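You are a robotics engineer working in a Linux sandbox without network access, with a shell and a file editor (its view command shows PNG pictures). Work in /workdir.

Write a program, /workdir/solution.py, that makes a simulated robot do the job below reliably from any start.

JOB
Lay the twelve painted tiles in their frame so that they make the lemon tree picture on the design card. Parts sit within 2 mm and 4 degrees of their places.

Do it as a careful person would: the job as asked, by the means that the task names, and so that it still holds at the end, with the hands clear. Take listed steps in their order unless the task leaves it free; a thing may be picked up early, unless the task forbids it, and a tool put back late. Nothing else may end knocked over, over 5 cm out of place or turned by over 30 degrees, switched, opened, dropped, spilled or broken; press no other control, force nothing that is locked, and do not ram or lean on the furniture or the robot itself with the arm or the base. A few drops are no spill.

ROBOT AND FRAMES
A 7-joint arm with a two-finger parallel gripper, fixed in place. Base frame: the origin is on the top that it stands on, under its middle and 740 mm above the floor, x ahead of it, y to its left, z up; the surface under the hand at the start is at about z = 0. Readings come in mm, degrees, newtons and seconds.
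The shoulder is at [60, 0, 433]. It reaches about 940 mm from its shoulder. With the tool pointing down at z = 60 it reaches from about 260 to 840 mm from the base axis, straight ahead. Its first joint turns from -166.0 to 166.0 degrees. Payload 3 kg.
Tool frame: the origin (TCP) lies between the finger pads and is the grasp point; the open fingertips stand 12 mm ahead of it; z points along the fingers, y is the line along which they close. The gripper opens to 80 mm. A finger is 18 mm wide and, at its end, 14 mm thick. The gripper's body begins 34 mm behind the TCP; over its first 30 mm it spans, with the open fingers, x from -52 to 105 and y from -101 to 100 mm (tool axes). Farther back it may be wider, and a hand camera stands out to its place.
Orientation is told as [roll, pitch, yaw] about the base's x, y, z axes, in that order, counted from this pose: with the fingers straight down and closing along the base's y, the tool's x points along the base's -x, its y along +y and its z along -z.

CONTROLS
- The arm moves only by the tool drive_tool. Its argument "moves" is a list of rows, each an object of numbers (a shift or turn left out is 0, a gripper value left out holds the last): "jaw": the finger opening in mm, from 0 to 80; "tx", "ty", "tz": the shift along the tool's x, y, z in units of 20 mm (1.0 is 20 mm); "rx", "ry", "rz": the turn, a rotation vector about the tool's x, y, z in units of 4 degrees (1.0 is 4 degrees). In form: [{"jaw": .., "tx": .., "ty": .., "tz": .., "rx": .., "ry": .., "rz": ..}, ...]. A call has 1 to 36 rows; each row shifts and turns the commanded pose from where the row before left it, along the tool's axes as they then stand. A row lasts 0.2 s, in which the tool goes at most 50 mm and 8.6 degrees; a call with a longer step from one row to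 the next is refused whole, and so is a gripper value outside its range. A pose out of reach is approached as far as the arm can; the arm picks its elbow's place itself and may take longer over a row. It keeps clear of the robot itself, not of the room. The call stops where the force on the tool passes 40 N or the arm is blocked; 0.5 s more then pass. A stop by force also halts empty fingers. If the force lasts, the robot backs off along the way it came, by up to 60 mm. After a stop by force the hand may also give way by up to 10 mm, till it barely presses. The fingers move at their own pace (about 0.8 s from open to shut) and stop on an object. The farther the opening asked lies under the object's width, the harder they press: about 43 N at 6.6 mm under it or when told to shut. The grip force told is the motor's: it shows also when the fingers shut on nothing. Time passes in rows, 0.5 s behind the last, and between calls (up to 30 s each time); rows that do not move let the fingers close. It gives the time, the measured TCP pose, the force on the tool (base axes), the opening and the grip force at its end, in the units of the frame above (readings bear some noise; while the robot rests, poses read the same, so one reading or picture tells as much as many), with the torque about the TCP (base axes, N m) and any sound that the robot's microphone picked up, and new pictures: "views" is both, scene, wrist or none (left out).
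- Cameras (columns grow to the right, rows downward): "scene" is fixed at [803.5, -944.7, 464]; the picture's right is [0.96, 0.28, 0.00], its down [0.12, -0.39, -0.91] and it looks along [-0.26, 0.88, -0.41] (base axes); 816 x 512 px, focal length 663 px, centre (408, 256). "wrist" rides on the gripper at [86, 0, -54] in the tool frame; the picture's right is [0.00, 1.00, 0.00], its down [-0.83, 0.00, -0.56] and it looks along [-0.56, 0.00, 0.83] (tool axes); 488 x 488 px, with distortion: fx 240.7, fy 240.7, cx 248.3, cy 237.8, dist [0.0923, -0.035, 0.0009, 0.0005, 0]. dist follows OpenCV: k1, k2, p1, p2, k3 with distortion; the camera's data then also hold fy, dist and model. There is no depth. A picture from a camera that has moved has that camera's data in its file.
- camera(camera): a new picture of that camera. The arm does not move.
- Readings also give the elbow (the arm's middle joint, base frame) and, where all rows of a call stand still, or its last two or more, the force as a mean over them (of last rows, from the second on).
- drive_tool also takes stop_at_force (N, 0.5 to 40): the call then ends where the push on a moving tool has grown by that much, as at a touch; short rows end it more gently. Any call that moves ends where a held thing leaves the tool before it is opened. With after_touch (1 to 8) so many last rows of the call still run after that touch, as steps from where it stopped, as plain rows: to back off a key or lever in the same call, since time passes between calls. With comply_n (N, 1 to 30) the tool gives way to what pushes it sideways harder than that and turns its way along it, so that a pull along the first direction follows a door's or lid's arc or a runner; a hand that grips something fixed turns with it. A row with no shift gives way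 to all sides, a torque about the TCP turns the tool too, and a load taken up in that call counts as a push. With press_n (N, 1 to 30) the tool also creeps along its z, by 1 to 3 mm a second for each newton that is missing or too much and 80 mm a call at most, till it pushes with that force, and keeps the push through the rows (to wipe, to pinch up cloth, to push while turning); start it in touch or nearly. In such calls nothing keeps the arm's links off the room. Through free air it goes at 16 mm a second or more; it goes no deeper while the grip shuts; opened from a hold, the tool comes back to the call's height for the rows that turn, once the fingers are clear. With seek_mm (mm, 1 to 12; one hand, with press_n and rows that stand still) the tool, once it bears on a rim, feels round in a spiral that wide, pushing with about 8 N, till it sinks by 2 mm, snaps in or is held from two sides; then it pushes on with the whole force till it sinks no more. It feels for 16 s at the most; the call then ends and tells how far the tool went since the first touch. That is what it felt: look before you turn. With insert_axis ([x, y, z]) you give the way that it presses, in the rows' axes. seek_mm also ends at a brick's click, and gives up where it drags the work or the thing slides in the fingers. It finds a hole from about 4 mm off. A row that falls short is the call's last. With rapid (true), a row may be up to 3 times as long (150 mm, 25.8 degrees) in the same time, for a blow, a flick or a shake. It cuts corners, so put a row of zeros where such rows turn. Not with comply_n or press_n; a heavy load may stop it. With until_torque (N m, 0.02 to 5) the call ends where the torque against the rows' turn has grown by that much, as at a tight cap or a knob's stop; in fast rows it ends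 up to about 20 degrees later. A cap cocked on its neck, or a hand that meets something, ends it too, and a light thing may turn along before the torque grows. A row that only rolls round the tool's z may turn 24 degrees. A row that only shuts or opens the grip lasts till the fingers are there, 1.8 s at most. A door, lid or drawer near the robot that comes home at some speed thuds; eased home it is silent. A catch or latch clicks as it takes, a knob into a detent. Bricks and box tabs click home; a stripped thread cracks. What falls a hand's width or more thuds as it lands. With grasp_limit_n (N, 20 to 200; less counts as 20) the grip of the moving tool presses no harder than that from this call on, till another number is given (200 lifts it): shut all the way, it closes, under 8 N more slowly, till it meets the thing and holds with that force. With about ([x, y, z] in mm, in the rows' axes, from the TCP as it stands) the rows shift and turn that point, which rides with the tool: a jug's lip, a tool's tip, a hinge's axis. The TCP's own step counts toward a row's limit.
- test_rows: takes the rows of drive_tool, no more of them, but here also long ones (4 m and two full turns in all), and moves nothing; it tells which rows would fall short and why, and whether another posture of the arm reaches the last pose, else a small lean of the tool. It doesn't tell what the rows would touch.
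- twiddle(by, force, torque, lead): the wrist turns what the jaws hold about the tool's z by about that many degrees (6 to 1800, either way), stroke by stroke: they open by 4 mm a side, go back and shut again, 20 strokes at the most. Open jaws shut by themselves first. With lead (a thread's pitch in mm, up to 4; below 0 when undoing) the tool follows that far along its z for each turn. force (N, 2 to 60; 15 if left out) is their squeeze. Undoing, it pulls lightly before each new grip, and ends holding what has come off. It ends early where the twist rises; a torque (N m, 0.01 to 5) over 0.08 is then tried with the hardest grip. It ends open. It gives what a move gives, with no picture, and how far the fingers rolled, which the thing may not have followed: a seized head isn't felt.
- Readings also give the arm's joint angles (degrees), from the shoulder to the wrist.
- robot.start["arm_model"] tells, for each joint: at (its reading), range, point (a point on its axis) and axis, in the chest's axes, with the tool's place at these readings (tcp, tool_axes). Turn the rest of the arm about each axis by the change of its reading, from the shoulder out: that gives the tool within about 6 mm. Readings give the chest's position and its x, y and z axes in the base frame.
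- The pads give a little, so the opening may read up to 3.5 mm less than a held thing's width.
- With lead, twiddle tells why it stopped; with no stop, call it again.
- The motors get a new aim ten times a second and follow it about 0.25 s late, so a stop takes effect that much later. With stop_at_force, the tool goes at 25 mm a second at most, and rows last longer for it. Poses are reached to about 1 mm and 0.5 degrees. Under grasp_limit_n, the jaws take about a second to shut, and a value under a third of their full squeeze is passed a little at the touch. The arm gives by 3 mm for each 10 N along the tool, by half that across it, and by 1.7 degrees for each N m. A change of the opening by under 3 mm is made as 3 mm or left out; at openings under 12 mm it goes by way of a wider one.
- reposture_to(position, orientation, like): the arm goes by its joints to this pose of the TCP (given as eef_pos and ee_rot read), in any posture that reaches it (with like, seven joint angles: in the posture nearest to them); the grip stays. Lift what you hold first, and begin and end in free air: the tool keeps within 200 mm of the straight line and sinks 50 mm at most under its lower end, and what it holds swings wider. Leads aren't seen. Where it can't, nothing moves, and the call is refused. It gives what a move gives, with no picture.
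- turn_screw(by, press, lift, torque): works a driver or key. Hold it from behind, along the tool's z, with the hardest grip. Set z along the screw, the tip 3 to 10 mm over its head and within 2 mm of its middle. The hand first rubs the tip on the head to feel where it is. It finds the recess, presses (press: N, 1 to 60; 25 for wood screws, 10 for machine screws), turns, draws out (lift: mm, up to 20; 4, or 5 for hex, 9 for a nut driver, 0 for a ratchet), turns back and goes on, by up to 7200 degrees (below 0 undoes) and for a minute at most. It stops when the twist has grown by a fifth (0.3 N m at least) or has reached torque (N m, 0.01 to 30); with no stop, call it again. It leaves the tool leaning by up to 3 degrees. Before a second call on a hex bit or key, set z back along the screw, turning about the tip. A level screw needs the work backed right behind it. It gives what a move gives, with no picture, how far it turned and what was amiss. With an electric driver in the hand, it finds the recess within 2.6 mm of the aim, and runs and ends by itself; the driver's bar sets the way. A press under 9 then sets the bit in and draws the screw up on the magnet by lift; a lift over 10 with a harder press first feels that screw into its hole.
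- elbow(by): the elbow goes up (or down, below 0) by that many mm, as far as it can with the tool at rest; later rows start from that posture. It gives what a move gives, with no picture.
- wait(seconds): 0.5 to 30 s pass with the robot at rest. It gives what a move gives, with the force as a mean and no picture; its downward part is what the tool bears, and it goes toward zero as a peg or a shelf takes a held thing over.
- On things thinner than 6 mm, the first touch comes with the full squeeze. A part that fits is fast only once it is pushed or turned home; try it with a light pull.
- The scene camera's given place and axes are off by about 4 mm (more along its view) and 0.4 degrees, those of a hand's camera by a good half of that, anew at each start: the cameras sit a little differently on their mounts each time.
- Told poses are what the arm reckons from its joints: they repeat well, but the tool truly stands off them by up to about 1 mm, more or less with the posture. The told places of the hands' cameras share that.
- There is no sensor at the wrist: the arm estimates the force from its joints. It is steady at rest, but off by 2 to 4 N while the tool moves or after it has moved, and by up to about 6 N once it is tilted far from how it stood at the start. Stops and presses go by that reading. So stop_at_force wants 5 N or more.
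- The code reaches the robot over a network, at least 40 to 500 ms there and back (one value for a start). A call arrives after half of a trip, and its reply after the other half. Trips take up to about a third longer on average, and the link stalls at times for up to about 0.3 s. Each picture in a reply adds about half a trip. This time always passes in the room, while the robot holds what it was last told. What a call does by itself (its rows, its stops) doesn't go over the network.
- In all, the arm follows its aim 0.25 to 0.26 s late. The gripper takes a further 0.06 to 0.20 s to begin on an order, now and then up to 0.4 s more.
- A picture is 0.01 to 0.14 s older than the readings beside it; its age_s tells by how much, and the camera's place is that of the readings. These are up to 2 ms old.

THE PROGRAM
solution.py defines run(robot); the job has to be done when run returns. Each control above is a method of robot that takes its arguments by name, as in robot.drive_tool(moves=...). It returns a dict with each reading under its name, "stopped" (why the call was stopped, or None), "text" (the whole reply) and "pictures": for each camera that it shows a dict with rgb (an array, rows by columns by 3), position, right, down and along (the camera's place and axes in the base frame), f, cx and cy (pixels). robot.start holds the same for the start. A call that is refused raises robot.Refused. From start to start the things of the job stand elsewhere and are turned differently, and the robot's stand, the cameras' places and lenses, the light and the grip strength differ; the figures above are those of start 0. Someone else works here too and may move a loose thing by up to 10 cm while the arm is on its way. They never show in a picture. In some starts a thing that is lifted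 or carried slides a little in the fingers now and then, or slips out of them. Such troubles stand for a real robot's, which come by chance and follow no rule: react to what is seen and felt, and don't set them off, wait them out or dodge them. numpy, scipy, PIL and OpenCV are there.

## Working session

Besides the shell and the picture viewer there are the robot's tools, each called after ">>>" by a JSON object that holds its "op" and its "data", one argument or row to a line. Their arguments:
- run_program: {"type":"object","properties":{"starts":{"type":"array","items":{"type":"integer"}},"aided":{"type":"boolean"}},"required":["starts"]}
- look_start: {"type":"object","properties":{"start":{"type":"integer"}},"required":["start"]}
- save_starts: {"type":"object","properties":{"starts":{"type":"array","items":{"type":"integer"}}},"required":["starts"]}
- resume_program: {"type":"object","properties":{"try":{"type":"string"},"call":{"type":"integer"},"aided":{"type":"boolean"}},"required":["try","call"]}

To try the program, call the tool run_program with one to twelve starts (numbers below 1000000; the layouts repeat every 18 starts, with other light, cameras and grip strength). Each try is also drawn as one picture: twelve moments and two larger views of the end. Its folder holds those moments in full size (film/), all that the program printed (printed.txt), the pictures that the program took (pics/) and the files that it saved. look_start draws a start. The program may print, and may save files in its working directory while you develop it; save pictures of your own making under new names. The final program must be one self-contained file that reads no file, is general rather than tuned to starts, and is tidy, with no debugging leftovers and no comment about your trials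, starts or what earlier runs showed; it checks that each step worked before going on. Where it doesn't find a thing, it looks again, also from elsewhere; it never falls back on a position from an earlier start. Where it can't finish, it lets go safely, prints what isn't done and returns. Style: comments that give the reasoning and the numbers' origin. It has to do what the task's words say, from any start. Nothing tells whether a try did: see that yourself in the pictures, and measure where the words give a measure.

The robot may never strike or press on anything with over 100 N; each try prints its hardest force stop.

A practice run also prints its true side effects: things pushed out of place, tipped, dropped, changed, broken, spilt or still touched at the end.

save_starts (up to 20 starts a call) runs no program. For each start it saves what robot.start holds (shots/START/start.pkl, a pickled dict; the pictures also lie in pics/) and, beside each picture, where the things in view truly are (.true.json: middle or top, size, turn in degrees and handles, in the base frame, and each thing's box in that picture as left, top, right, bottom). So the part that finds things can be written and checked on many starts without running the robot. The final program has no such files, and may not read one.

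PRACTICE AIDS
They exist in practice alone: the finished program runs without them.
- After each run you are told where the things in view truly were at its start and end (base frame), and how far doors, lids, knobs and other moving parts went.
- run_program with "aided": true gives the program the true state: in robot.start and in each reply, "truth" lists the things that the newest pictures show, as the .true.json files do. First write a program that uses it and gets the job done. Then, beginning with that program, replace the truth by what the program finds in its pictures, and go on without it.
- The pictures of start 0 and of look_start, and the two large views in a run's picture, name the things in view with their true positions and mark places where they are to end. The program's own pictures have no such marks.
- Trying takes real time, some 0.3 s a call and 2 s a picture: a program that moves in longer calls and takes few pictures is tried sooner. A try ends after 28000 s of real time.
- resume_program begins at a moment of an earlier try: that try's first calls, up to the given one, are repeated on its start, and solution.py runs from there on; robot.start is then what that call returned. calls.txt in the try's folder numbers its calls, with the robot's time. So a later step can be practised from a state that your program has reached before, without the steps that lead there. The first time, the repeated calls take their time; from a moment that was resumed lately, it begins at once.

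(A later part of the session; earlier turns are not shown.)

```bash
cd /workdir && sed -n 90,112p runs/031_start39/log.txt | cut -c1-200; grep -n "" runs/031_start39/calls.txt | awk -F: '{print}' | sed -n 150,175p | cut -c1-260; sed -n 117,130p runs/031_start32/log.txt | cut -c1-200; ls runs/031_start32 | head; cat dev/show.py
```

```text
    [295s] look 31 at [501.2 -81.3  65.8  -0.3   0.  126.3] q [ -31   36   12  138  -46   10 -102]
  [295s] find_frame [] True [479.3 -51.2  17.9   0.3   0.1 -53.4]
  [301s] feel [] True ('put_in', 'off', array([ 0.6,  0.3,  6.4, -0.3,  0.1,  0.1]), 'held', array([  0.3,   0.2,  -9.1,   0. ,   0. , 179.9]))
    [305s] look 32 at [ 532.4 -121.1   83.3   -0.3    0.1  126.8] q [ -39   36   18  133  -41   16 -111]
  [305s] locate [7] [ 531.3 -121.4   25.4   -0.1    0.7  -53.2] ('SEAT', array([ 0.4,  0. ,  1.1, -0.4,  0.6,  0.3]))
    [311s] look 33 at [ 650.8 -366.2   65.9   -0.1    0.2   29.6] q [-36  58   5  85  -8  37 -57]
  [311s] locate [4] [ 647.4 -369.6   13.    -0.4   -0.4  209.9] 
  [316s] feel [] False ('take', 'off', array([ 0.1, -0.3, -0.2,  0.1,  0.3,  0.2]), 'held', None)
Looking again: the grip on tile 5 failed.
    [324s] look 34 at [ 598.3 -398.7  297.9    0.     0.    29.6] q [-43  29   7  98  -4  53 -64]
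  [324s] find_frame [] True [479.4 -50.   17.7  -0.1  -0.  -53.6]
  [324s] search_tiles [] None []
  [324s] search_tiles [] None []
    [330s] look 35 at [ 700.4 -368.3   65.    -0.1    0.1  -61.7] q [-24  66  -9  69  11  45  27]
  [330s] locate [4] [ 700.7 -368.9   13.3   -0.1    0.2  208.4] 
  [335s] feel [] False ('take', 'off', array([ 0.5, -0.1, -0.2, -0.1,  0.1, -0.1]), 'held', None)
  [338s] take [4] True (52.9, array([ 0. ,  0. ,  8.3,  0. ,  0. , 90. ]))
    [344s] look 36 at [466.9  49.6  64.9  -0.2  -0.1  36.2] q [  3  32   0 147 -18   0 -15]
  [344s] find_frame [] True [478.9 -51.   18.2  -0.1  -0.3 -53.7]
  [350s] feel [] True ('put_in', 'off', array([ 0.6, -1. ,  6.3,  0.1, -0.3, -0. ]), 'held', array([  0.5,   0. ,  -8.1,   0. ,   0. , 269.6]))
    [354s] look 37 at [427.3  18.   81.4   0.1  -0.3  36.7] q [  0  28  -2 155 -21  -3 -18]
  [354s] locate [4] [427.6  18.3  24.7   0.1   0.1 -53.3] ('SEAT', array([ 0.8, -0.3,  0.3,  0.3,  0.4,  0.4]))
  [354s] turn_one [] False 
150:150 295.0 s drive_tool
151:151 297.6 s drive_tool
152:152 300.6 s drive_tool
153:153 301.8 s drive_tool
154:154 303.8 s drive_tool
155:155 304.8 s drive_tool
156:156 305.5 s camera
157:157 306.2 s test_rows
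158:158 310.0 s drive_tool
159:159 311.0 s drive_tool
160:160 312.7 s drive_tool
161:161 315.5 s drive_tool
162:162 317.3 s drive_tool
163:163 319.3 s drive_tool
164:164 319.6 s camera
165:165 320.3 s test_rows
166:166 322.7 s drive_tool
167:167 323.7 s drive_tool
168:168 325.4 s test_rows
169:169 329.2 s drive_tool
170:170 330.2 s drive_tool
171:171 331.9 s drive_tool
172:172 334.7 s drive_tool
173:173 336.5 s drive_tool
174:174 338.4 s drive_tool
175:175 338.9 s test_rows
  [398s] turn_one [] False 
  [408s] feel [] True ('slide', 'off', array([0.5, 0.1, 6.7, 0.1, 0.4, 0. ]), 'held', None)
    STOP stopped in row 8: the force on the tool passed its limit at 56 N (the readi [339.9  51.6  25.2   0.    0.3  10.9] [-1.5, -0.7, 0.2]
  [413s] wipe [] None (array([50.,  0.,  0.]), array([340.3,  51.8,  75.8,   0.1,   0.2,  11. ]), [-1.1, -0.7, -1.1])
    [417s] look 37 at [327.6  51.6  66.    0.2  -0.1  -9.8] q [  1  32  14 168  21 -20   3]
  [417s] locate [8] [324.9  50.5  12.9   0.2  -0.8 169.8] 
  [417s] take [8] False (64.0, array([  0. ,   0. ,   8.3,   0. ,   0. , 180. ]))
  [417s] turn_one [] False 
  [427s] feel [] True ('slide', 'off', array([-0.5, -0.2,  6.6, -0.2,  0. , -0.2]), 'held', None)
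  [432s] wipe [] None (array([50.,  0.,  0.]), array([387.6,  49.9,  72.4,  -0.2,  -0.1,  10.1]), [-0.3, -0.8, -1.7])
    [438s] look 38 at [375.3  50.3  66.2   0.1   0.1  79.9] q [ 12  30  -7 161 -18 -12 -56]
  [438s] locate [8] [374.9  51.1  12.8   0.   -0.2 170.1] 
  [442s] feel [] False ('take', 'off', array([ 0. , -0.2,  0.4,  0.1,  0.1, -0.2]), 'held', None)
  [446s] take [8] True (53.3, array([  0. ,   0. ,   8.3,   0. ,   0. , 270. ]))
calls.txt
film
film.png
log.txt
pics
printed.txt
solution.py
v001.pkl
v002.pkl
v003.pkl
import sys,pickle,glob; sys.path.insert(0,'/workdir/dev')
from lib import *
from PIL import Image
np.set_printoptions(precision=1, suppress=True, linewidth=200)
def load(run,n):
    d=pickle.load(open(glob.glob(f'/workdir/runs/{run}*')[0]+f'/v{n:03d}.pkl','rb')); t=Table(np.zeros(6)); t.__dict__.update(d['table'])
    return View(d['pic'],d['hand'],d['mount'],d['jaw']),t,d
def sheet(ims,cols=3):
    while len(ims)%cols: ims.append(ims[0]*0)
    Image.fromarray(np.vstack([np.hstack(ims[i:i+cols]) for i in range(0,len(ims),cols)]).astype(np.uint8)).save('/workdir/dev/t.png')
if __name__=='__main__':
    ims=[];run=None
    for a in sys.argv[1:]:
        if '_' in a: run=a; continue
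        im=load(run,int(a))[2]['pic']['rgb'][:440].copy(); cv2.putText(im,f'{run} {a}',(4,14),0,0.5,(255,255,255),1); ims.append(im)
    sheet(ims,min(3,len(ims)))
```

```bash
cd /workdir && sed -n 1,270p src/b_vision.py
```

```text
# ---------------------------------------------------------------------------------------------
# Pictures
# ---------------------------------------------------------------------------------------------

FAR_OFF = 3000.0    # a pixel position that stands for anything far outside the picture


def finger_hulls(hand, jaw):
    """Pad and stem of both fingers, each as the corners of a convex piece."""
    half = jaw / 2
    pad = corners((-10, half - 1, -TIP), (10, half + 15, 12))
    stem = np.r_[corners((-10, half + 5, 8), (10, half + 16, 12)),
                 corners((-12, half, 26), (12, half + 28, 40))]
    return [to_base(hand, piece * [1, side, 1]) for piece in (pad, stem) for side in (1, -1)]


def told_place(picture):
    """The camera's pose as the picture tells it, with x to the right, y down and z ahead."""
    return pose_of(picture["position"], np.stack([picture["right"], picture["down"], picture["along"]], 1))


class View:
    """A picture with its camera. The hand's camera is placed by the hand's pose and its mount."""

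    def __init__(self, picture, hand=None, mount=None, jaw=None):
        self.rgb = picture["rgb"].astype(np.float32)
        self.lens = picture
        self.hand, self.jaw = hand, jaw
        self.open = np.ones(self.rgb.shape[:2], np.uint8)
        self.place(told_place(picture) if hand is None else compose(hand, mount))
        if hand is not None:    # the hand's body fills the picture's lower edge
            body = self.project(to_base(hand, (-22.0, 0.0, 34.0)))
            self.open[int(body[1]) - 8:] = 0

    def place(self, camera):
        self.origin, self.axes = camera[:3], axes(camera)

    def project(self, points):
        """Pixels of base points; far outside the picture for points that the lens cannot see."""
        local = (np.asarray(points, float) - self.origin) @ self.axes
        depth = np.maximum(local[..., 2], 1.0)
        x, y = local[..., 0] / depth, local[..., 1] / depth
        r2 = x * x + y * y
        if "dist" in self.lens:
            k1, k2, p1, p2, k3 = self.lens["dist"]
            r2 = np.minimum(r2, 2.2)    # the polynomial folds back beyond the picture's corners
            gain = 1 + r2 * (k1 + r2 * (k2 + r2 * k3))
            x, y = (x * gain + 2 * p1 * x * y + p2 * (r2 + 2 * x * x),
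                    y * gain + 2 * p2 * x * y + p1 * (r2 + 2 * y * y))
        pixels = np.stack([self.lens["cx"] + self.lens["f"] * x,
                           self.lens["cy"] + self.lens.get("fy", self.lens["f"]) * y], -1)
        return np.where(local[..., 2:] > 1.0, np.clip(pixels, -FAR_OFF, FAR_OFF), FAR_OFF)

    def ray(self, pixel):
        """Direction through a pixel, without the distortion: good enough for a first guess."""
        x, y = (np.asarray(pixel) - (self.lens["cx"], self.lens["cy"])) / self.lens["f"]
        return self.axes @ (x, y, 1.0)

    def middle_on_table(self):
        """A point of the table round which a picture from above shows the most."""
        ray = self.ray((self.lens["cx"], self.lens["cy"] - 60.0))
        return self.origin - ray * self.origin[2] / min(ray[2], -0.5)

    def without(self, hulls):
        """A copy of this view that leaves out what convex things hide, and some pixels round them."""
        view = copy.copy(self)
        view.open = self.open.copy()
        for hull in hulls:
            # Corners may lie behind the camera, so take what is in front of it of all lines between them.
            pixels = self.project(np.linspace(hull[:, None], hull[None], 25)).reshape(-1, 2)
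            pixels = pixels[np.abs(pixels).max(1) < FAR_OFF]
            if len(pixels):
                border = cv2.convexHull(np.round(pixels).astype(np.int32))
                cv2.fillConvexPoly(view.open, border, 0)
                cv2.polylines(view.open, [border], True, 0, 4)
        return view

    def coarseness(self, point):
        """The width of a pixel at a point, in mm."""
        return float(np.linalg.norm(point[:3] - self.origin) / self.lens["f"])

    def sample(self, points, image=None):
        """Values of the picture (or an image made of it) at a 2-D array of base points,
        and which of the points are in sight."""
        pixels = self.project(points).astype(np.float32)
        values = cv2.remap(self.rgb if image is None else image, pixels, None, cv2.INTER_LINEAR,
                           borderMode=cv2.BORDER_REPLICATE)
        return values, cv2.remap(self.open, pixels, None, cv2.INTER_NEAREST) > 0


def blur(image, sigma):
    return cv2.GaussianBlur(image, (0, 0), sigma, borderType=cv2.BORDER_REFLECT)


class Edges:
    """Where a picture shows the edges of a flat model.

    Each model point has a normal in the model's xy plane along which a grey image gets brighter,
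    or a colour image changes in any way. The steepest rise within reach of the point is taken,
    if it is at least least per mm.
    """

    def __init__(self, view, image, pose, points, normals, reach, least):
        self.view = view
        self.model_normals = normals
        along = np.cross(UP, normals)
        offsets = np.linspace(-reach, reach, 25)
        across = points[:, None] + offsets[:, None] * normals[:, None]
        strips = [view.sample(to_base(pose, across + t * along[:, None]), image)
                  for t in (-3.0, -1.5, 0.0, 1.5, 3.0)]
        rise = np.gradient(np.mean([values for values, _ in strips], 0), offsets, axis=1)
        rise = cv2.blur(rise, (5, 1), borderType=cv2.BORDER_REPLICATE)
        if rise.ndim == 3:
            rise = np.linalg.norm(rise, axis=2)
        top = np.clip(rise.argmax(1), 1, len(offsets) - 2)
        before, peak, after = (rise[np.arange(len(top)), top + i] for i in (-1, 0, 1))
        self.in_sight = np.all([seen for _, seen in strips], (0, 2))
        self.found = self.in_sight & (peak > least) & (peak >= before) & (peak >= after)
        between = 0.5 * (before - after) / np.minimum(before - 2 * peak + after, -1e-6)
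        spot = points + (offsets[top] + between * (offsets[1] - offsets[0]))[:, None] * normals
        self.points = points[self.found]
        self.pixels = view.project(to_base(pose, spot[self.found]))
        tangent = view.project(to_base(pose, (spot + along)[self.found])) - self.pixels
        self.normals = tangent[:, ::-1] * (1, -1) / np.linalg.norm(tangent, axis=1)[:, None]

    def misses(self, pose):
        """How many pixels each found edge lies off the model at this pose."""
        return ((self.view.project(to_base(pose, self.points)) - self.pixels) * self.normals).sum(1)


def outline(width, height, spacing, short=6.0):
    """Points along the sides of a centred rectangle, short of its corners, and outward normals."""
    points, normals = [], []
    for normal, depth, length in (((1, 0, 0), width, height), ((-1, 0, 0), width, height),
                                  ((0, 1, 0), height, width), ((0, -1, 0), height, width)):
        for t in np.linspace(short - length / 2, length / 2 - short, round(length / spacing)):
            points.append(np.multiply(normal, depth / 2) + t * np.cross(UP, normal))
            normals.append(normal)
    return np.array(points), np.array(normals, float)


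# ---------------------------------------------------------------------------------------------
# The card
# ---------------------------------------------------------------------------------------------

def card_pose(x, y, yaw):
    return np.array([x, y, CARD_MIDDLE_Z, CARD_LEAN, 0.0, yaw])


def card_hull(card):
    """The corners of the card and of its prop's foot."""
    front, run = -card[2] / np.tan(np.radians(CARD_LEAN)), CARD_HEIGHT / np.tan(np.radians(CARD_LEAN))
    return to_base(level(*card[:2], 0.0, card[5]),
                   [(side * CARD_WIDTH / 2, front + y, z) for side in (-1, 1)
                    for y, z in ((0.0, 0.0), (run, CARD_HEIGHT), (run, 0.0))])


def fit_card(view, pose, spread):
    """Fit the edges of the blue border. Gives the pose and the share of the border that fits."""
    width, height = COLUMNS * CARD_CELL, ROWS * CARD_CELL
    outer, outward = outline(width, height, 10.0, 16.0)
    points = np.r_[outer + 0.3 * outward, outer - CARD_BORDER * outward]    # 0.3: a printed hairline
    normals = np.r_[outward, -outward]
    red = np.ascontiguousarray(view.rgb[..., 0])    # dark in the border, bright on both sides
    expected = pose
    for reach in (9.0, 5.0, 3.0):
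        edges = Edges(view, red, pose, points, normals, reach, 3.0)
        if edges.found.sum() < 20:
            return pose, 0.0
        pose = fit(lambda p: edges.misses(p) / (reach / 10), pose, spread, expected)
    return pose, np.sum(np.abs(edges.misses(pose)) < 1.5) / len(points)


def find_card(view):
    """The card's pose from its blue border, or None."""
    red, green, blue = np.moveaxis(blur(view.rgb, 0.7), -1, 0)
    mask = ((blue > 1.5 * red + 10) & (blue > 1.15 * green) & (view.open > 0)).astype(np.uint8)
    distance = cv2.distanceTransform(1 - mask, cv2.DIST_L2, 5)
    ring, _ = outline(COLUMNS * CARD_CELL - CARD_BORDER, ROWS * CARD_CELL - CARD_BORDER, 20.0)

    def off_blue(pose):
        pixels, seen = view.sample(to_base(pose, ring)[None], distance)
        return np.where(seen, pixels * view.coarseness(pose), 15.0)[0]

    # Try the card at all distances and turns behind each of the largest blue patches.
    boxes = cv2.connectedComponentsWithStats(cv2.dilate(mask, np.ones((5, 5), np.uint8)))[2][1:]
    guesses = []
    for left, top, width, height, _ in sorted(boxes, key=lambda box: -box[2] * box[3])[:3]:
        ray = view.ray((left + width / 2, top + height / 2))
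        facing = np.degrees(np.arctan2(ray[1], ray[0])) - 90
        for far, turn in itertools.product(np.geomspace(200, 2500, 48), range(-70, 71, 14)):
            guesses.append(card_pose(*(view.origin + far * ray)[:2], facing + turn))
    guesses.sort(key=lambda pose: np.minimum(off_blue(pose), 30.0).mean())
    best, best_share = None, 0.3    # the arm or the picture's edge may hide half of the border
    for guess in guesses[:6]:
        rough = fit(lambda p: off_blue(p) / 4.0, guess, (60, 60, 8, 0, 0, 20), rounds=25, step=0.5)
        pose, share = fit_card(view, rough, (30, 30, 8, 1, 0.5, 10))
        if share > best_share and abs(pose[2] - CARD_MIDDLE_Z) < 30:
            best, best_share = pose, share
    return best


# ---------------------------------------------------------------------------------------------
# The tiles
# ---------------------------------------------------------------------------------------------

FACE_STEP = 0.75            # mm between the samples of a tile's face
FACE_SIZE = TILE - 4.0      # without the rounded edge and what blurs in over it
FACE = grid(FACE_SIZE, FACE_SIZE, FACE_STEP)
# A tile correlates with its own cell by over 0.8, or 0.6 under a lamp's glare, and with others by
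# under 0.6. So finding a tile takes a better match than seeing it again where it is expected.
FOUND, STILL_THERE = 0.8, 0.6
# Brightness, red against green, and yellow against blue. Glare is white, so brightness counts half.
CHANNELS = np.array([[0.29, 0.29, 0.29], [0.71, -0.71, 0.0], [0.41, 0.41, -0.82]], np.float32)

# How far a pose may be off a guess: flat on a level surface, or lying anyhow.
FLAT = (10.0, 10.0, 0.0, 0.0, 0.0, 15.0)
ANYHOW = (10.0, 10.0, 12.0, 15.0, 15.0, 15.0)


def read_design(view, card):
    """The twelve faces as the card shows them. A tile lacks the part of its cell in the joint."""
    faces = [view.sample(to_base(card, FACE * CARD_CELL / PITCH + cell_middle(cell, CARD_CELL)))
             for cell in CELLS]
    return [face for face, _ in faces], min(seen.mean() for _, seen in faces)


def pattern(face, seen, grain):
    """A face's detail at the scale of grain (mm), freed of its lighting and scaled to unit size."""
    weight = seen.astype(np.float32)

    def smooth(image, sigma):
        total = blur(image * weight[..., None], sigma / FACE_STEP).reshape(image.shape)
        return total / (blur(weight, sigma / FACE_STEP)[..., None] + 1e-4)

    colour = face @ CHANNELS.T
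    detail = smooth(colour, grain) - smooth(colour, 4 * grain)
    # Shadow and glare weaken parts of a face, so the contrast is evened out.
    power = smooth(np.mean(detail ** 2, -1, keepdims=True), 5.0)
    detail = (detail / np.sqrt(power + 0.3 * power[seen].mean() + 1e-6))[::2, ::2][seen[::2, ::2]]
    return detail.ravel() / (np.sqrt(np.mean(detail ** 2)) + 1e-6)


def tile_hull(tile, depth=TILE_THICK):
    return to_base(tile, corners((-TILE / 2, -TILE / 2, -depth), (TILE / 2, TILE / 2, 0.0)))


def in_sight(view, tile):
    return view.sample(to_base(tile, FACE[::4, ::4]))[1].mean() > 0.7


def fit_face(view, face, pose, spread):
    """Move a tile's pose until its face fits the picture. Gives the pose and the correlation."""
    def look(p):
        return view.sample(to_base(p, FACE))

    expected, match = pose, 0.0
    for grain in (2.5, np.clip(0.8 * view.coarseness(pose), 1.0, 2.0)):
        seen = look(pose)[1]
        if seen.mean() < 0.5:
            return pose, 0.0
        wanted = pattern(face, seen, grain)
        # Neighbouring samples are not independent, hence the weight well under 1 / noise.
        pose = fit(lambda p: (pattern(look(p)[0], seen, grain) - wanted) / (0.8 * grain),
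                   pose, spread, expected, rounds=10, step=0.25)
        match = float(np.mean(pattern(look(pose)[0], seen, grain) * wanted))
        if match < 0.45:
            break
    return pose, match
```

```bash
cd /workdir && sed -n 271,520p src/b_vision.py
```

```text
def fit_outline(view, pose, spread):
    """Refine a tile's pose by its outline, which is truer than the painting (good to 1 mm).

    Also gives the number of outline points that fit.
    """
    points, outward = outline(TILE, TILE, 3.5, 5.0)
    # A side that shows as a thin strip has two edges that cannot be told apart, so it is left out.
    # The paint runs 0.7 mm down a side that shows; elsewhere the rounded edge makes the outline.
    to_camera = to_local(pose, view.origin) - points
    strip = (SEATED_Z - RIB_Z) * (to_camera * outward).sum(1) / to_camera[:, 2]
    clear = (strip < 0.0) | (strip > 2.0)
    points, outward = (points - np.outer(np.where(strip > 0.0, 0.7, 0.3), UP))[clear], outward[clear]
    expected = pose
    for reach in (1.8, 1.4, 1.2):   # well short of a neighbour's edge, 4 mm away
        edges = Edges(view, view.rgb, pose, points, outward, reach, 8.0)
        if edges.found.sum() < 20:
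            return pose, 0
        pose = fit(lambda p: edges.misses(p) / (0.25 * reach), pose, spread, expected, step=0.05)
    return pose, np.sum(np.abs(edges.misses(pose)) < 0.5)


def measure_tile(view, face, guesses, spread, least=STILL_THERE):
    """The pose of the tile with this face if it lies near one of the guesses, else None."""
    poses, best = [], least
    for guess in guesses:
        # The painting alone may put the height 5 mm wrong, so the guess's own height is tried too.
        fits = [fit_face(view, face, guess, freedom) for freedom in sorted({FLAT, spread})]
        match = max(match for _, match in fits)
        if match > best:
            poses, best = [pose for pose, other in fits if other > match - 0.06], match
        if best > 0.93:     # the sun still matches by up to 0.9 when it is a quarter turn off
            break
    if not poses:
        return None
    if view.coarseness(poses[0]) > 1.0:
        return poses[0]
    return max((fit_outline(view, pose, spread) for pose in poses), key=lambda found: found[1])[0]


def top_view(view, middle, height, size, step):
    """The level plane at a height as seen from straight above, and where it is in sight."""
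    points = grid(size, size, step / 2) + (middle[0], middle[1], height)
    image, seen = view.sample(points)
    shape = (len(points) // 2,) * 2
    return (cv2.resize(image, shape, interpolation=cv2.INTER_AREA),
            cv2.resize(seen.astype(np.float32), shape, interpolation=cv2.INTER_AREA) > 0.9)


def turned(image, yaw):
    """A top view with the direction yaw made its right, by a turn about its middle."""
    middle = (len(image) - 1) / 2
    matrix = cv2.getRotationMatrix2D((middle, middle), -float(yaw), 1.0)
    return cv2.warpAffine(image, matrix, image.shape[1::-1], borderMode=cv2.BORDER_REPLICATE)


def window_pose(middle, height, yaw, step, image, window, row, column):
    """The pose of a window whose top left corner is at (row, column) of a turned top view."""
    x = (column + window[1] / 2 - image.shape[1] / 2) * step
    y = (image.shape[0] / 2 - row - window[0] / 2) * step
    return compose(level(middle[0], middle[1], height, yaw), level(x, y, 0.0, 0.0))


def unit_rows(patches):
    patches = patches - patches.mean((1, 2), keepdims=True)
    rows = patches.reshape(len(patches), -1)
    return rows / (np.linalg.norm(rows, axis=1, keepdims=True) + 1e-6)


def spot_tiles(view, faces, cells, middle, size, height=TILE_THICK):
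    """For each of the cells, the few rough poses at which a picture looks most like its tile."""
    count = 12
    step = FACE_SIZE / count
    image, seen = top_view(view, middle, height, size, step)
    image = blur(image, 0.6)
    # Bare wood is of one hue, and every tile has several: only such places are worth trying.
    hue = np.log((image[..., 2] + 20) / (image[..., 0] + 20))
    box = (count - 2, count - 2)
    varied = cv2.blur(hue ** 2, box) - cv2.blur(hue, box) ** 2 > 0.07 ** 2
    worth = (varied & (cv2.blur(seen.astype(np.float32), box) > 0.8)).astype(np.float32)
    small = [blur(cv2.resize(faces[cell], (count, count), interpolation=cv2.INTER_AREA), 0.6)
             for cell in cells]
    wanted = unit_rows(np.array([np.rot90(face, k) for face in small for k in range(4)]))
    hits = {cell: [] for cell in cells}
    for yaw in np.arange(0.0, 90.0, 10.0):
        windows = np.lib.stride_tricks.sliding_window_view(turned(image, yaw), (count, count, 3))
        inside = turned(worth, yaw)[count // 2:, count // 2:][:len(windows), :len(windows)]
        rows, columns = np.nonzero(inside > 0.5)
        if not len(rows):
            continue
        scores = np.concatenate([unit_rows(windows[rows[i:i + 4000], columns[i:i + 4000], 0]) @ wanted.T
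                                 for i in range(0, len(rows), 4000)])
        for index, best in enumerate(scores.argmax(0)):
            pose = window_pose(middle, height, yaw, step, image, (count, count), rows[best], columns[best])
            pose[5] += 90.0 * (index % 4)
            hits[cells[index // 4]].append((scores[best, index], pose))
    spots = {cell: [] for cell in cells}
    for cell in cells:
        for score, pose in sorted(hits[cell], key=lambda hit: -hit[0]):
            known = any(apart(pose, other) < 15 and abs(wrap(pose[5] - other[5])) < 45 for other in spots[cell])
            if score > 0.6 and not known and len(spots[cell]) < 4:
                spots[cell].append(pose)
    return spots


def colour_kinds(image):
    """How much each pixel looks like the frame's brown rim, its grey lattice and the table."""
    # Log ratios to green hardly change with the light. Measured (red, blue): rim (0.3, -0.35),
    # table (0.2, -0.6), lattice (0, 0), each within about 0.08 in red and 0.2 in blue.
    red, blue = (np.log((image[..., i] + 8) / (image[..., 1] + 8)) for i in (0, 2))
    brown = np.clip((red + 0.3 * blue - 0.07) / 0.08, 0, 1) * (blue < -0.1)
    grey = np.clip((0.3 - np.abs(red) - np.abs(blue)) / 0.15, 0, 1)
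    wood = (1 - brown) * (blue < -0.3) * (red > 0.03)
    return np.dstack([brown, grey, wood]).astype(np.float32)


def fit_back(view, alike, pose):
    """Fit a tile's outline to a bright patch in the image alike. Gives the share that fits, and the pose."""
    size = TILE - 0.6 * view.coarseness(pose)   # the blurred edge is not of the patch's colour
    points, outward = outline(size, size, 3.5, 5.0)
    expected = pose
    for reach in (9.0, 5.0, 3.0, 3.0):
        edges = Edges(view, alike, pose, points, -outward, reach, 0.08)
        if edges.found.sum() < 20:
            return 0.0, pose
        pose = fit(lambda p: edges.misses(p) / (0.1 * reach), pose, ANYHOW, expected)
    return np.sum(np.abs(edges.misses(pose)) < 1.0) / len(points), pose


def find_back(view, near, size):
    """The pose of a tile that lies on its face, within a square of this size round near, or None.

    Its back is bare clay. That has the hue of the frame's rim, but is over twice as wide.
    """
    step = 3.0
    smooth = blur(view.rgb, 0.6)
    brown = colour_kinds(smooth)[..., 0]
    image, seen = top_view(view, near, SEATED_Z, size, step)
    depth = step * cv2.distanceTransform(np.uint8(seen & (colour_kinds(image)[..., 0] > 0.9)), cv2.DIST_L2, 3)
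    count, patches = cv2.connectedComponents(np.uint8(depth > TILE / 3))
    for patch in range(1, count):
        row, column = np.unravel_index((depth * (patches == patch)).argmax(), depth.shape)
        middle = window_pose(near, SEATED_Z, 0.0, step, image, (1, 1), row, column)
        # Its sides and the rim differ from the back in brightness, so the outline goes by the whole colour.
        clay = np.median(image[patches == patch], 0)
        alike = np.exp(-np.sum((smooth / (clay + 1.0) - 1.0) ** 2, -1) / 0.3 ** 2)
        share, pose = max((fit_back(view, alike, level(*middle[:3], near[5] + turn))
                           for turn in range(-36, 37, 18)), key=lambda found: found[0])
        if share > 0.65 and 0.0 < pose[2] < 2 * SEATED_Z and view.sample(to_base(pose, FACE), brown)[0].mean() > 0.9:
            return pose
    return None


# ---------------------------------------------------------------------------------------------
# The frame
# ---------------------------------------------------------------------------------------------

def spot_frame(view, middle, size, filled=()):
    """The rough pose, up to half a turn, at which a picture looks most like the frame.

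    Also gives a score, which is 1 for a whole frame in plain sight and near 0 for no frame.
    """
    step = 4.0
    image, seen = top_view(view, middle, RIB_Z, size, step)
    kinds = colour_kinds(image) * seen[..., None]

    def within(points, extent):
        return np.all(np.abs(points[..., :2]) < np.divide(extent, 2), -1)

    points = grid(FRAME[0] + 38, FRAME[1] + 40, 1.0)
    whole, lining = within(points, FRAME), within(points, LINING)
    votes = np.zeros(points.shape, np.float32)
    votes[lining] = np.array([-1.0, 1.0, -1.0]) * 0.35 / lining.sum()
    for cell in filled:     # a tile may show any colour but the table's
        votes[within(points - cell_middle(cell), (PITCH, PITCH))] *= (0, 0, 1)
    votes[whole & ~lining] = np.array([1.0, -1.0, -1.0]) * 0.45 / (whole & ~lining).sum()
    votes[~whole] = np.array([0.0, -1.0, 1.0]) * 0.2 / (~whole).sum()
    votes = cv2.resize(votes, None, fx=1 / step, fy=1 / step, interpolation=cv2.INTER_AREA) * step ** 2

    def attempt(yaw):
        scores = cv2.matchTemplate(turned(kinds, yaw), votes, cv2.TM_CCORR)
        row, column = np.unravel_index(scores.argmax(), scores.shape)
        return (window_pose(middle, RIB_Z, yaw, step, kinds, votes.shape, row, column),
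                float(scores[row, column]))

    rough = max(map(attempt, np.arange(0, 360 if filled else 180, 6)), key=lambda hit: hit[1])[0]
    return max(map(attempt, rough[5] + np.arange(-4, 5)), key=lambda hit: hit[1])


def lattice_edges(view, pose, empty, reach):
    """The rims of the empty pockets: the ribs' tops are brighter than the walls and the floor."""
    points, outward = outline(POCKET, POCKET, 9.0, 8.0)
    return Edges(view, view.rgb.mean(-1), pose,
                 np.concatenate([points + cell_middle(cell) for cell in empty]),
                 np.tile(outward, (len(empty), 1)), reach, 6.0)


def seat_pose(frame, cell):
    return compose(frame, level(*cell_middle(cell)[:2], SEATED_Z - RIB_Z, 0.0))


def measure_frame(view, guess, laid):
    """The frame's pose if it lies within some 6 mm of the guess, else None.

    laid holds the faces of the tiles in it, by cell. Those tiles give its pose to within their
    play, and the rims of the empty pockets then give it to about 0.1 mm.
    """
    guess, spread = level(*guess[:2], RIB_Z, guess[5]), (10.0, 10.0, 0.5, 0.2, 0.2, 3.0)
    shown = [cell for cell in laid if in_sight(view, seat_pose(guess, cell))]
    tiles = {cell: measure_tile(view, laid[cell], [seat_pose(guess, cell)], FLAT) for cell in shown}
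    tiles = {cell: tile for cell, tile in tiles.items() if tile is not None}
    if 2 * len(tiles) < len(shown):
        return None

    def tile_misses(pose):
        return np.ravel([tile_hull(seat_pose(pose, cell))[1::2, :2] - tile_hull(tile)[1::2, :2]
                         for cell, tile in tiles.items()])

    pose = fit(tile_misses, guess, spread) if tiles else guess
    empty, count = [cell for cell in CELLS if cell not in laid], 0
    for reach in ((3.5, 2.0, 1.2) if tiles else (7.0, 4.0, 2.0, 1.2)) if empty else ():
        # Next to a tile so little of a rib shows that only the shortest reach finds its edge.
        bare = view.without(tile_hull(seat_pose(pose, cell), SEATED_Z - RIB_Z) for cell in laid)
        edges = lattice_edges(bare, pose, empty, reach)
        count = edges.found.sum()
        if count >= 6:
            pose = fit(lambda p: np.r_[edges.misses(p) / (0.25 * reach), tile_misses(p)],
                       pose, spread, guess, step=0.05)
    if len(tiles) > 1 or tiles and count >= 6:
        return pose
    if count < 20:
        return None
    # Edges of every direction have to fit. They would do so one pocket further on too,
    # but there the rim would not be brown.
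    fitting = np.zeros(len(edges.found), bool)
    fitting[edges.found] = np.abs(edges.misses(pose)) < 1.0
    sides = [edges.in_sight & (edges.model_normals @ heading(yaw) > 0.5) for yaw in (0, 90, 180, 270)]
    rim, seen = view.sample(to_base(pose, outline(*np.add(FRAME, LINING) / 2, 6.0)[0] + (RIM_Z - RIB_Z) * UP)[None])
    if all(fitting[side].sum() >= 0.4 * side.sum() for side in sides) and fitting.sum() >= 20 \
            and colour_kinds(rim)[seen, 0].sum() > 0.7 * seen.sum():
        return pose
    return None
```

```bash
cd /workdir && python3 dev/show.py 031_start32 17 18 37 && sed -n 50,66p runs/031_start32/log.txt | cut -c1-180
```

```text
    [169s] look 16 at [408.6 294.9  76.6   0.   -0.1  86. ] q [ 38  33   1 140  -5   7 -42]
  [169s] locate [3] [ 408.4  295.9   24.7    0.8   -0.1 -185. ] ('SEAT', array([ 0.3, -0.2,  0.2,  0.7, -0.1, -0.4]))
    [176s] look 17 at [273.4 339.1  61.1   0.3   0.  -20.2] q [ 68  34  -1 145  46   1  41]
  [176s] locate [10] None 
Looking again: tile 11 is not where it was.
    [182s] look 18 at [219.4 354.1 297.9   0.2   0.  -15. ] q [100 -17 -36 157 -16  39  93]
  [182s] find_frame [] True [ 498.9  347.1   18.3   -0.    -0.1 -184.6]
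  [182s] search_tiles [] None []
  [182s] search_tiles [] None []
  [188s] unwind [] None [ 61. -13.   4. 142.   2.  51.  80.]
  [195s] unwind [] None [ 66. -12.  -1. 142.  -0.  51. -45.]
    [201s] look 19 at [279.6 175.5  61.4   0.1  -0.1 231. ] q [  39   32   -1  167   -1  -18 -191]
  [201s] locate [4] [280.7 178.2  12.6   0.3   0.3 231.2] 
  [206s] feel [] False ('take', 'off', array([-0.1,  0.9, -0.2, -0.3,  0. ,  0.3]), 'held', None)
  [210s] take [4] True (53.6, array([0. , 0. , 3.3, 0. , 0. , 0. ]))
    [215s] look 20 at [535.3 344.4  62.5   0.    0.3 175.5] q [  45   46   -8  113   14   22 -149]
  [215s] find_frame [] True [ 499.8  346.4   18.3    0.1   -0.1 -184.5]
```

View /workdir/dev/t.png

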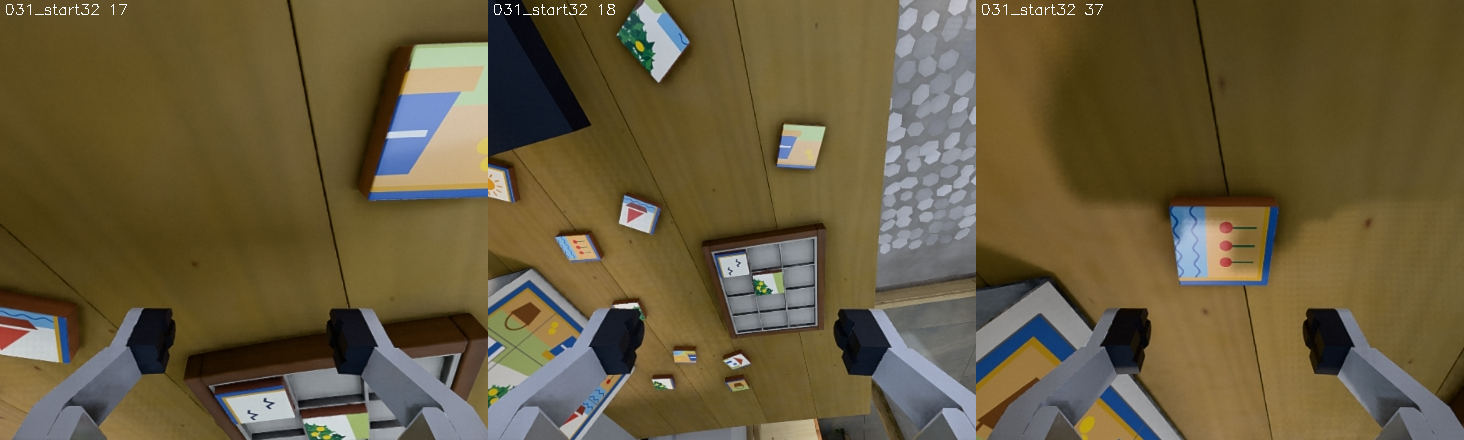

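```bash
cd /workdir && for f in runs/0[12][0-9]_*/log.txt runs/03*/log.txt; do grep -A1 -H "passed its limit" $f 2>/dev/null | awk -v f=$f '/passed its limit/{match($0,/limit at [0-9]+/); n=substr($0,RSTART+9,RLENGTH-9); getline nx; sub(/.*log.txt-/,"",nx); print n, f, substr(nx,1,60)}'; done | grep -v 029_start29 | sort -n | awk '{print $1,$2,$4,$7,$8}' | tail -50; grep -c wipe runs/02[0-9]*/log.txt runs/03*/log.txt | awk -F: '{s+=$2} END {print s, "wipes"}'
```

```text
40 runs/019_start18/log.txt feel ('grip', 'off',
40 runs/019_start18/log.txt feel ('grip', 'off',
40 runs/021_start20/log.txt feel ('put_in', 'off',
40 runs/027_start22/log.txt feel ('put_in', 'off',
40 runs/027_start23/log.txt feel ('take', 'off',
40 runs/027_start24/log.txt feel ('put_in', 'off',
40 runs/028_start23/log.txt feel ('put_in', 'off',
40 runs/028_start24/log.txt wipe (array([ 8.7,
40 runs/028_start24/log.txt feel ('put_in', 'off',
40 runs/028_start26/log.txt feel ('put_in', 'off',
40 runs/028_start26/log.txt wipe (array([-35.4, -35.4,
40 runs/028_start26/log.txt wipe (array([-6.8, 10.
40 runs/028_start27/log.txt feel ('put_in', 'off',
40 runs/029_start30/log.txt feel ('slide', 'off',
40 runs/029_start30/log.txt wipe (array([-24.1, 6.5,
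40 runs/029_start31/log.txt feel ('put_in', 'off',
40 runs/031_start33/log.txt feel ('put_in', 'off',
40 runs/031_start40/log.txt feel ('slide', 'off',
44 runs/028_start27/log.txt wipe (array([0.1, 5.6,
49 runs/021_start18/log.txt feel ('put_in', 'off',
56 runs/031_start32/log.txt wipe (array([50., 0.,
132 wipes
```

```bash
cd /workdir && grep -h -r "passed its limit" runs/*/printed.txt runs/*/log.txt | awk '{ if (length($0)>220) print substr($0,1,420)}' | head -5; awk '$2>400 && $2<420' runs/031_start32/calls.txt; grep -B3 -A2 -h "passed its limit" runs/028_start27/log.txt runs/028_start24/log.txt runs/028_start26/log.txt runs/029_start30/log.txt | cut -c1-190
```

```text
reposture 102.6 [ 516.2 -224.3   34.5   -6.6   14.2   63.3] q [ -7  46 -19 128 -30   3 -54] elbow [335.1, -59.0, 598.7] the force on the tool passed its limit at 70 N (the readings are from after the stop); the commanded pose is now the measured one
191 400.2 s test_rows
192 402.9 s drive_tool
193 408.5 s drive_tool
194 410.9 s drive_tool
195 412.9 s drive_tool
196 413.3 s camera
197 414.1 s test_rows
198 416.0 s drive_tool
199 417.1 s drive_tool
200 418.1 s camera
201 419.3 s test_rows
  [152s] take [11] True (53.2, array([ 0. ,  0. ,  3.3,  0. ,  0. , 90. ]))
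    [157s] look 15 at [ 288.2 -452.2   62.1    0.1   -0.5    4.5] q [-82  40  14 128 -34  15 -43]
  [157s] find_frame [] True [ 288.4 -363.3   17.9   -0.1   -0.   -85.2]
    STOP stopped in row 11: the force on the tool passed its limit at 40 N (the read [ 238.  -455.3   32.5   -0.1    0.1    4.5] [1.0, -1.3, -1.4]
  [162s] feel [] True ('put_in', 'off', array([-0.1,  0.2,  7. , -0.1,  0.1,  0.2]), 'held', array([ -0.2,   0.7,  -2.8,   0. ,   0. , 270.4]))
    [167s] look 16 at [ 238.1 -454.5   77.4   -0.1    0.1    4.5] q [-87  36  13 133 -34  14 -48]
--
  [843s] locate [10] [ 233.4 -400.8   28.6    0.1   -6.9  274.4] ASTRAY
  [843s] inspect [10] None (11, {10: array([ 2.5, -0.6,  3.9,  0.1, -6.9, -0.4])})
  [852s] feel [] True ('slide', 'off', array([ 0.2, -0. ,  7.5,  0.1, -0.1,  0.1]), 'held', None)
    STOP stopped in row 5: the force on the tool passed its limit at 44 N (the readi [ 233.4 -382.3   37.6    0.1   -0.2  -65.8] [-0.2, 0.1, 0.9]
  [856s] wipe [] None (array([0.1, 5.6, 0. ]), array([ 233.4, -382.3,   88. ,    0.1,   -0.2,  -65.8]), [0.4, -1.4, -3.8])
    [859s] look 73 at [ 240.5 -407.8  146.8    0.     0.2  -60.3] q [-74  19   6 146  -8  15   0]
--
  [688s] unwind [] None [ -13.  -13.   -4.  142.   -1.   50. -151.]
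  [694s] unwind [] None [-18. -13.   1. 142.   0.  51. -46.]
  [702s] feel [] True ('slide', 'off', array([ 0.5, -0.3,  9.4,  0.2, -0.2,  0. ]), 'held', None)
    STOP stopped in row 6: the force on the tool passed its limit at 40 N (the readi [ 462.4 -105.5   40.7    0.3    0.1  -14.2] [-1.2, -0.9, -0.3]
  [707s] wipe [] None (array([ 8.7, -6.1,  0. ]), array([ 461.8, -105.4,   91.3,    0.3,    0.1,  -14.2]), [-0.7, -0.4, 0.2])
    [710s] look 63 at [ 465.7 -102.1  146.8    0.    -0.3  -15. ] q [-12  17  -1 152   2  12  -1]
--
  [761s] take [11] True (52.8, array([ 0. ,  0. ,  8.3,  0. ,  0. , 90. ]))
    [765s] look 68 at [ 405.8 -135.2   65.2    0.2   -0.1  -39.4] q [-22  31   0 154  -3  -5  20]
  [765s] find_frame [] True [ 466.5  -72.7   17.6    0.2    0.1 -129.4]
    STOP stopped in row 11: the force on the tool passed its limit at 40 N (the read [ 366.8 -103.5   38.     0.3    0.   -39.1] [0.3, -1.4, 0.5]
  [771s] feel [] True ('put_in', 'off', array([ 0.7, -0.2,  7.1,  0.3,  0. ,  0.2]), 'held', array([  0.3,   0.3,  -8.2,   0. ,   0. , 270. ]))
    [775s] look 69 at [ 367.  -103.1   82.6    0.2    0.1  -39.1] q [-19  26   0 163  -1  -9  21]
--
  [137s] take [2] True (53.5, array([0. , 0. , 3.3, 0. , 0. , 0. ]))
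    [142s] look 19 at [450.4 337.3  61.7  -0.1   0.1 -12.5] q [ 71  44 -24 124  50  22  18]
  [142s] find_frame [] True [360.3 296.9  18.    0.    0.  -12.4]
    STOP stopped in row 11: the force on the tool passed its limit at 40 N (the read [401.1 348.4  32.5   0.    0.1 -12.5] [-0.1, -0.4, -1.1]
  [147s] feel [] True ('put_in', 'off', array([ 0.2,  0.7,  6.5,  0. ,  0.1, -0.1]), 'held', array([ 0.3, -0.3, -3.3,  0. ,  0. ,  0. ]))
    [151s] look 20 at [401.1 348.4  77.5   0.    0.1 -12.5] q [ 77  39 -24 131  51  20  21]
--
  [239s] find_frame [] True [360.4 297.8  17.8   0.1   0.3 -12.3]
  [239s] search_tiles [] None []
  [247s] feel [] True ('slide', 'off', array([ 0. ,  0.5,  7.8,  0.3, -0.1,  0.2]), 'held', None)
    STOP stopped in row 7: the force on the tool passed its limit at 40 N (the readi [209.7 410.1  35.9   0.1  -0.3  69.7] [0.7, 0.6, -1.2]
  [251s] wipe [] None (array([-35.4, -35.4,  -0. ]), array([209.9, 410.1,  86.1,   0.1,  -0.3,  69.7]), [0.2, 0.8, -2.0])
    [253s] look 31 at [221.8 433.9 146.6   0.1  -0.1  74.9] q [ 56  21  11 143 -14  17   5]
--
  [638s] unwind [] None [ 41. -12.   1. 142.   0.  51.  56.]
  [643s] unwind [] None [ 41. -12.   1. 142.   0.  51. -45.]
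  [651s] feel [] True ('slide', 'off', array([ 0.1,  0.4,  5.7, -0.1,  0.1,  0.2]), 'held', None)
    STOP stopped in row 6: the force on the tool passed its limit at 40 N (the readi [374.6 241.6  44.6  -0.4   0.2  37. ] [-0.5, -0.1, 1.9]
  [654s] wipe [] None (array([-6.8, 10. ,  0. ]), array([374.3, 241.1,  94.8,  -0.3,   0.2,  37. ]), [-0.2, -0.8, -0.4])
    [656s] look 64 at [392.6 240.7 146.4   0.2  -0.2  44.8] q [ 36  16   0 153   1  11 -10]
--
  [404s] locate [6] [453.2 -22.5  26.1  -0.1  -0.1 224.6] ('SEAT', array([-0. ,  0.6,  2. ,  0.1, -0.2, -0.1]))
  MOVED card by [-10.3  52.6   0.    0.    0.   -9.7] left [-13.9   8.4   0.    0.    0.    0.6]
  [404s] turn_one [] False 
    STOP stopped in row 24: the force on the tool passed its limit at 40 N (the read [ 212.6 -201.1   27.    -0.1   14.9  -52.7] [2.0, -0.8, -0.1]
  [415s] feel [] True ('slide', 'off', array([-1.2,  0.8,  6.4,  0.2, -0.1,  0.1]), 'held', None)
  [420s] wipe [] None (array([ 56.6, -56.6,   0. ]), array([ 270.2, -256.9,   73.9,    0. ,   14.9,  -52.6]), [1.8, -0.4, -0.8])
--
  MOVED card by [ -3.6 -67.    0.    0.    0.    2.1] left [ -3.6 -67.    0.    0.    0.    2.1]
  [443s] turn_one [] False 
  [453s] feel [] True ('slide', 'off', array([ 0.4,  0.1,  6.6,  0. ,  0.4, -0.2]), 'held', None)
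    STOP stopped in row 3: the force on the tool passed its limit at 40 N (the readi [761.6 328.3  27.2   0.2 -14.6  24.8] [1.9, -0.5, 0.1]
  [456s] wipe [] None (array([-24.1,   6.5,   0. ]), array([761.7, 328.2,  76.5,   0.2, -14.7,  24.8]), [1.4, -0.1, -0.1])
  MOVED card by [-10.   91.2   0.    0.    0.   12.2] left [ 3.5 67.   0.   0.   0.  -2.1]
```

View /workdir/runs/031_start35/film.png

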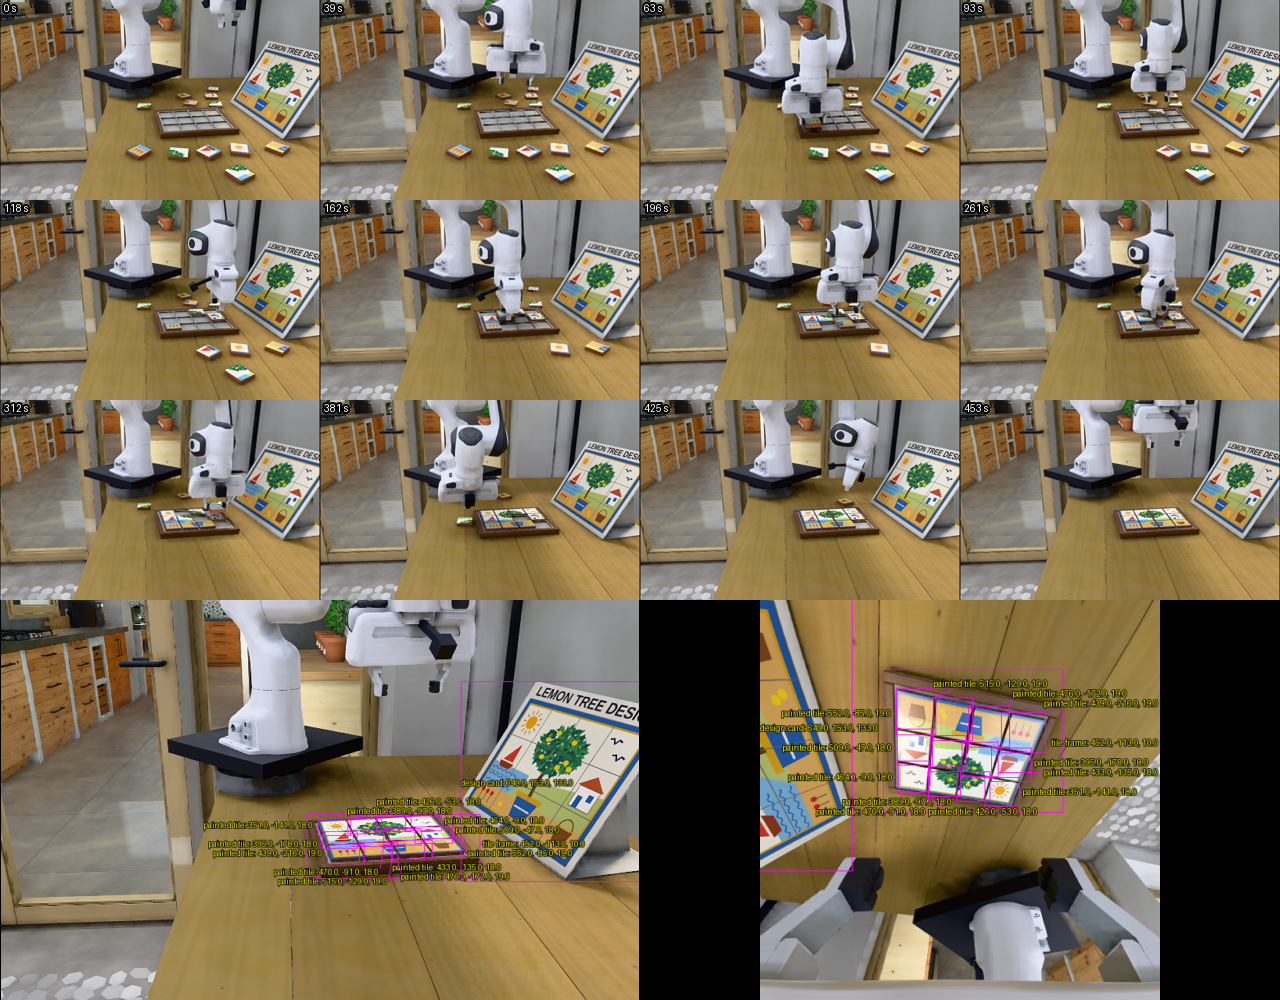

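```bash
cd /workdir && ls; ls shots | head -30; cat shots/14/pics/*scene*.true.json 2>/dev/null | head -60; ls shots/14 shots/14/pics
```

```text
build.sh
dev
pics
runs
shots
solution.py
src
src_bak1
src_bak2
src_bak3
src_bak4
src_bak5
start0
0
1
10
11
12
13
14
15
16
17
2
3
4
5
6
7
8
9
{"time_s": 0.0, "things": [{"name": "tile frame", "centre": [499.0, 347.0, 10.0], "size": [266.0, 208.0, 20.0], "yaw": -5.0, "tilt": 0, "foot_top_z": [0.0, 20.0], "box": [331, 286, 515, 382]}, {"name": "painted tile", "centre": [178.0, 7.0, 6.0], "size": [54.0, 54.0, 12.0], "yaw": -33.0, "tilt": 0, "foot_top_z": [0.0, 12.0], "box": [405, 231, 431, 244]}, {"name": "painted tile", "centre": [778.0, -3.0, 6.0], "size": [54.0, 54.0, 12.0], "yaw": -13.0, "tilt": 0, "foot_top_z": [0.0, 12.0], "box": [172, 302, 208, 325]}, {"name": "painted tile", "centre": [485.0, 49.0, 6.0], "size": [54.0, 54.0, 12.0], "yaw": 172.0, "tilt": 0, "foot_top_z": [0.0, 12.0], "box": [312, 269, 346, 288]}, {"name": "painted tile", "centre": [401.0, 158.0, 6.0], "size": [54.0, 54.0, 12.0], "yaw": 87.0, "tilt": 0, "foot_top_z": [0.0, 13.0], "box": [375, 273, 411, 293]}, {"name": "painted tile", "centre": [280.0, 178.0, 6.0], "size": [54.0, 54.0, 13.0], "yaw": -129.0, "tilt": 0, "foot_top_z": [0.0, 13.0], "box": [426, 262, 453, 278]}, {"name": "painted tile", "centre": [92.0, 296.0, 6.0], "size": [54.0, 54.0, 13.0], "yaw": -153.0, "tilt": 0, "foot_top_z": [0.0, 13.0], "box": [521, 254, 549, 271]}, {"name": "painted tile", "centre": [523.0, 172.0, 6.0], "size": [54.0, 54.0, 13.0], "yaw": -134.0, "tilt": 0, "foot_top_z": [0.0, 13.0], "box": [337, 294, 366, 312]}, {"name": "painted tile", "centre": [730.0, 219.0, 6.0], "size": [54.0, 54.0, 13.0], "yaw": 16.0, "tilt": 0, "foot_top_z": [0.0, 13.0], "box": [255, 334, 299, 362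]}, {"name": "painted tile", "centre": [313.0, 51.0, 7.0], "size": [54.0, 54.0, 13.0], "yaw": 170.0, "tilt": 0, "foot_top_z": [0.0, 13.0], "box": [373, 248, 406, 266]}, {"name": "painted tile", "centre": [673.0, 100.0, 7.0], "size": [54.0, 54.0, 13.0], "yaw": 72.0, "tilt": 0, "foot_top_z": [0.0, 13.0], "box": [250, 303, 285, 326]}, {"name": "painted tile", "centre": [272.0, 343.0, 7.0], "size": [54.0, 54.0, 13.0], "yaw": 70.0, "tilt": 0, "foot_top_z": [0.0, 13.0], "box": [482, 282, 519, 303]}, {"name": "painted tile", "centre": [839.0, 190.0, 7.0], "size": [54.0, 54.0, 13.0], "yaw": -86.0, "tilt": 0, "foot_top_z": [0.0, 13.0], "box": [190, 349, 236, 380]}]}shots/14:
pics
start.pkl

shots/14/pics:
000_scene.json
000_scene.png
000_scene.true.json
000_wrist.json
000_wrist.png
000_wrist.true.json
```

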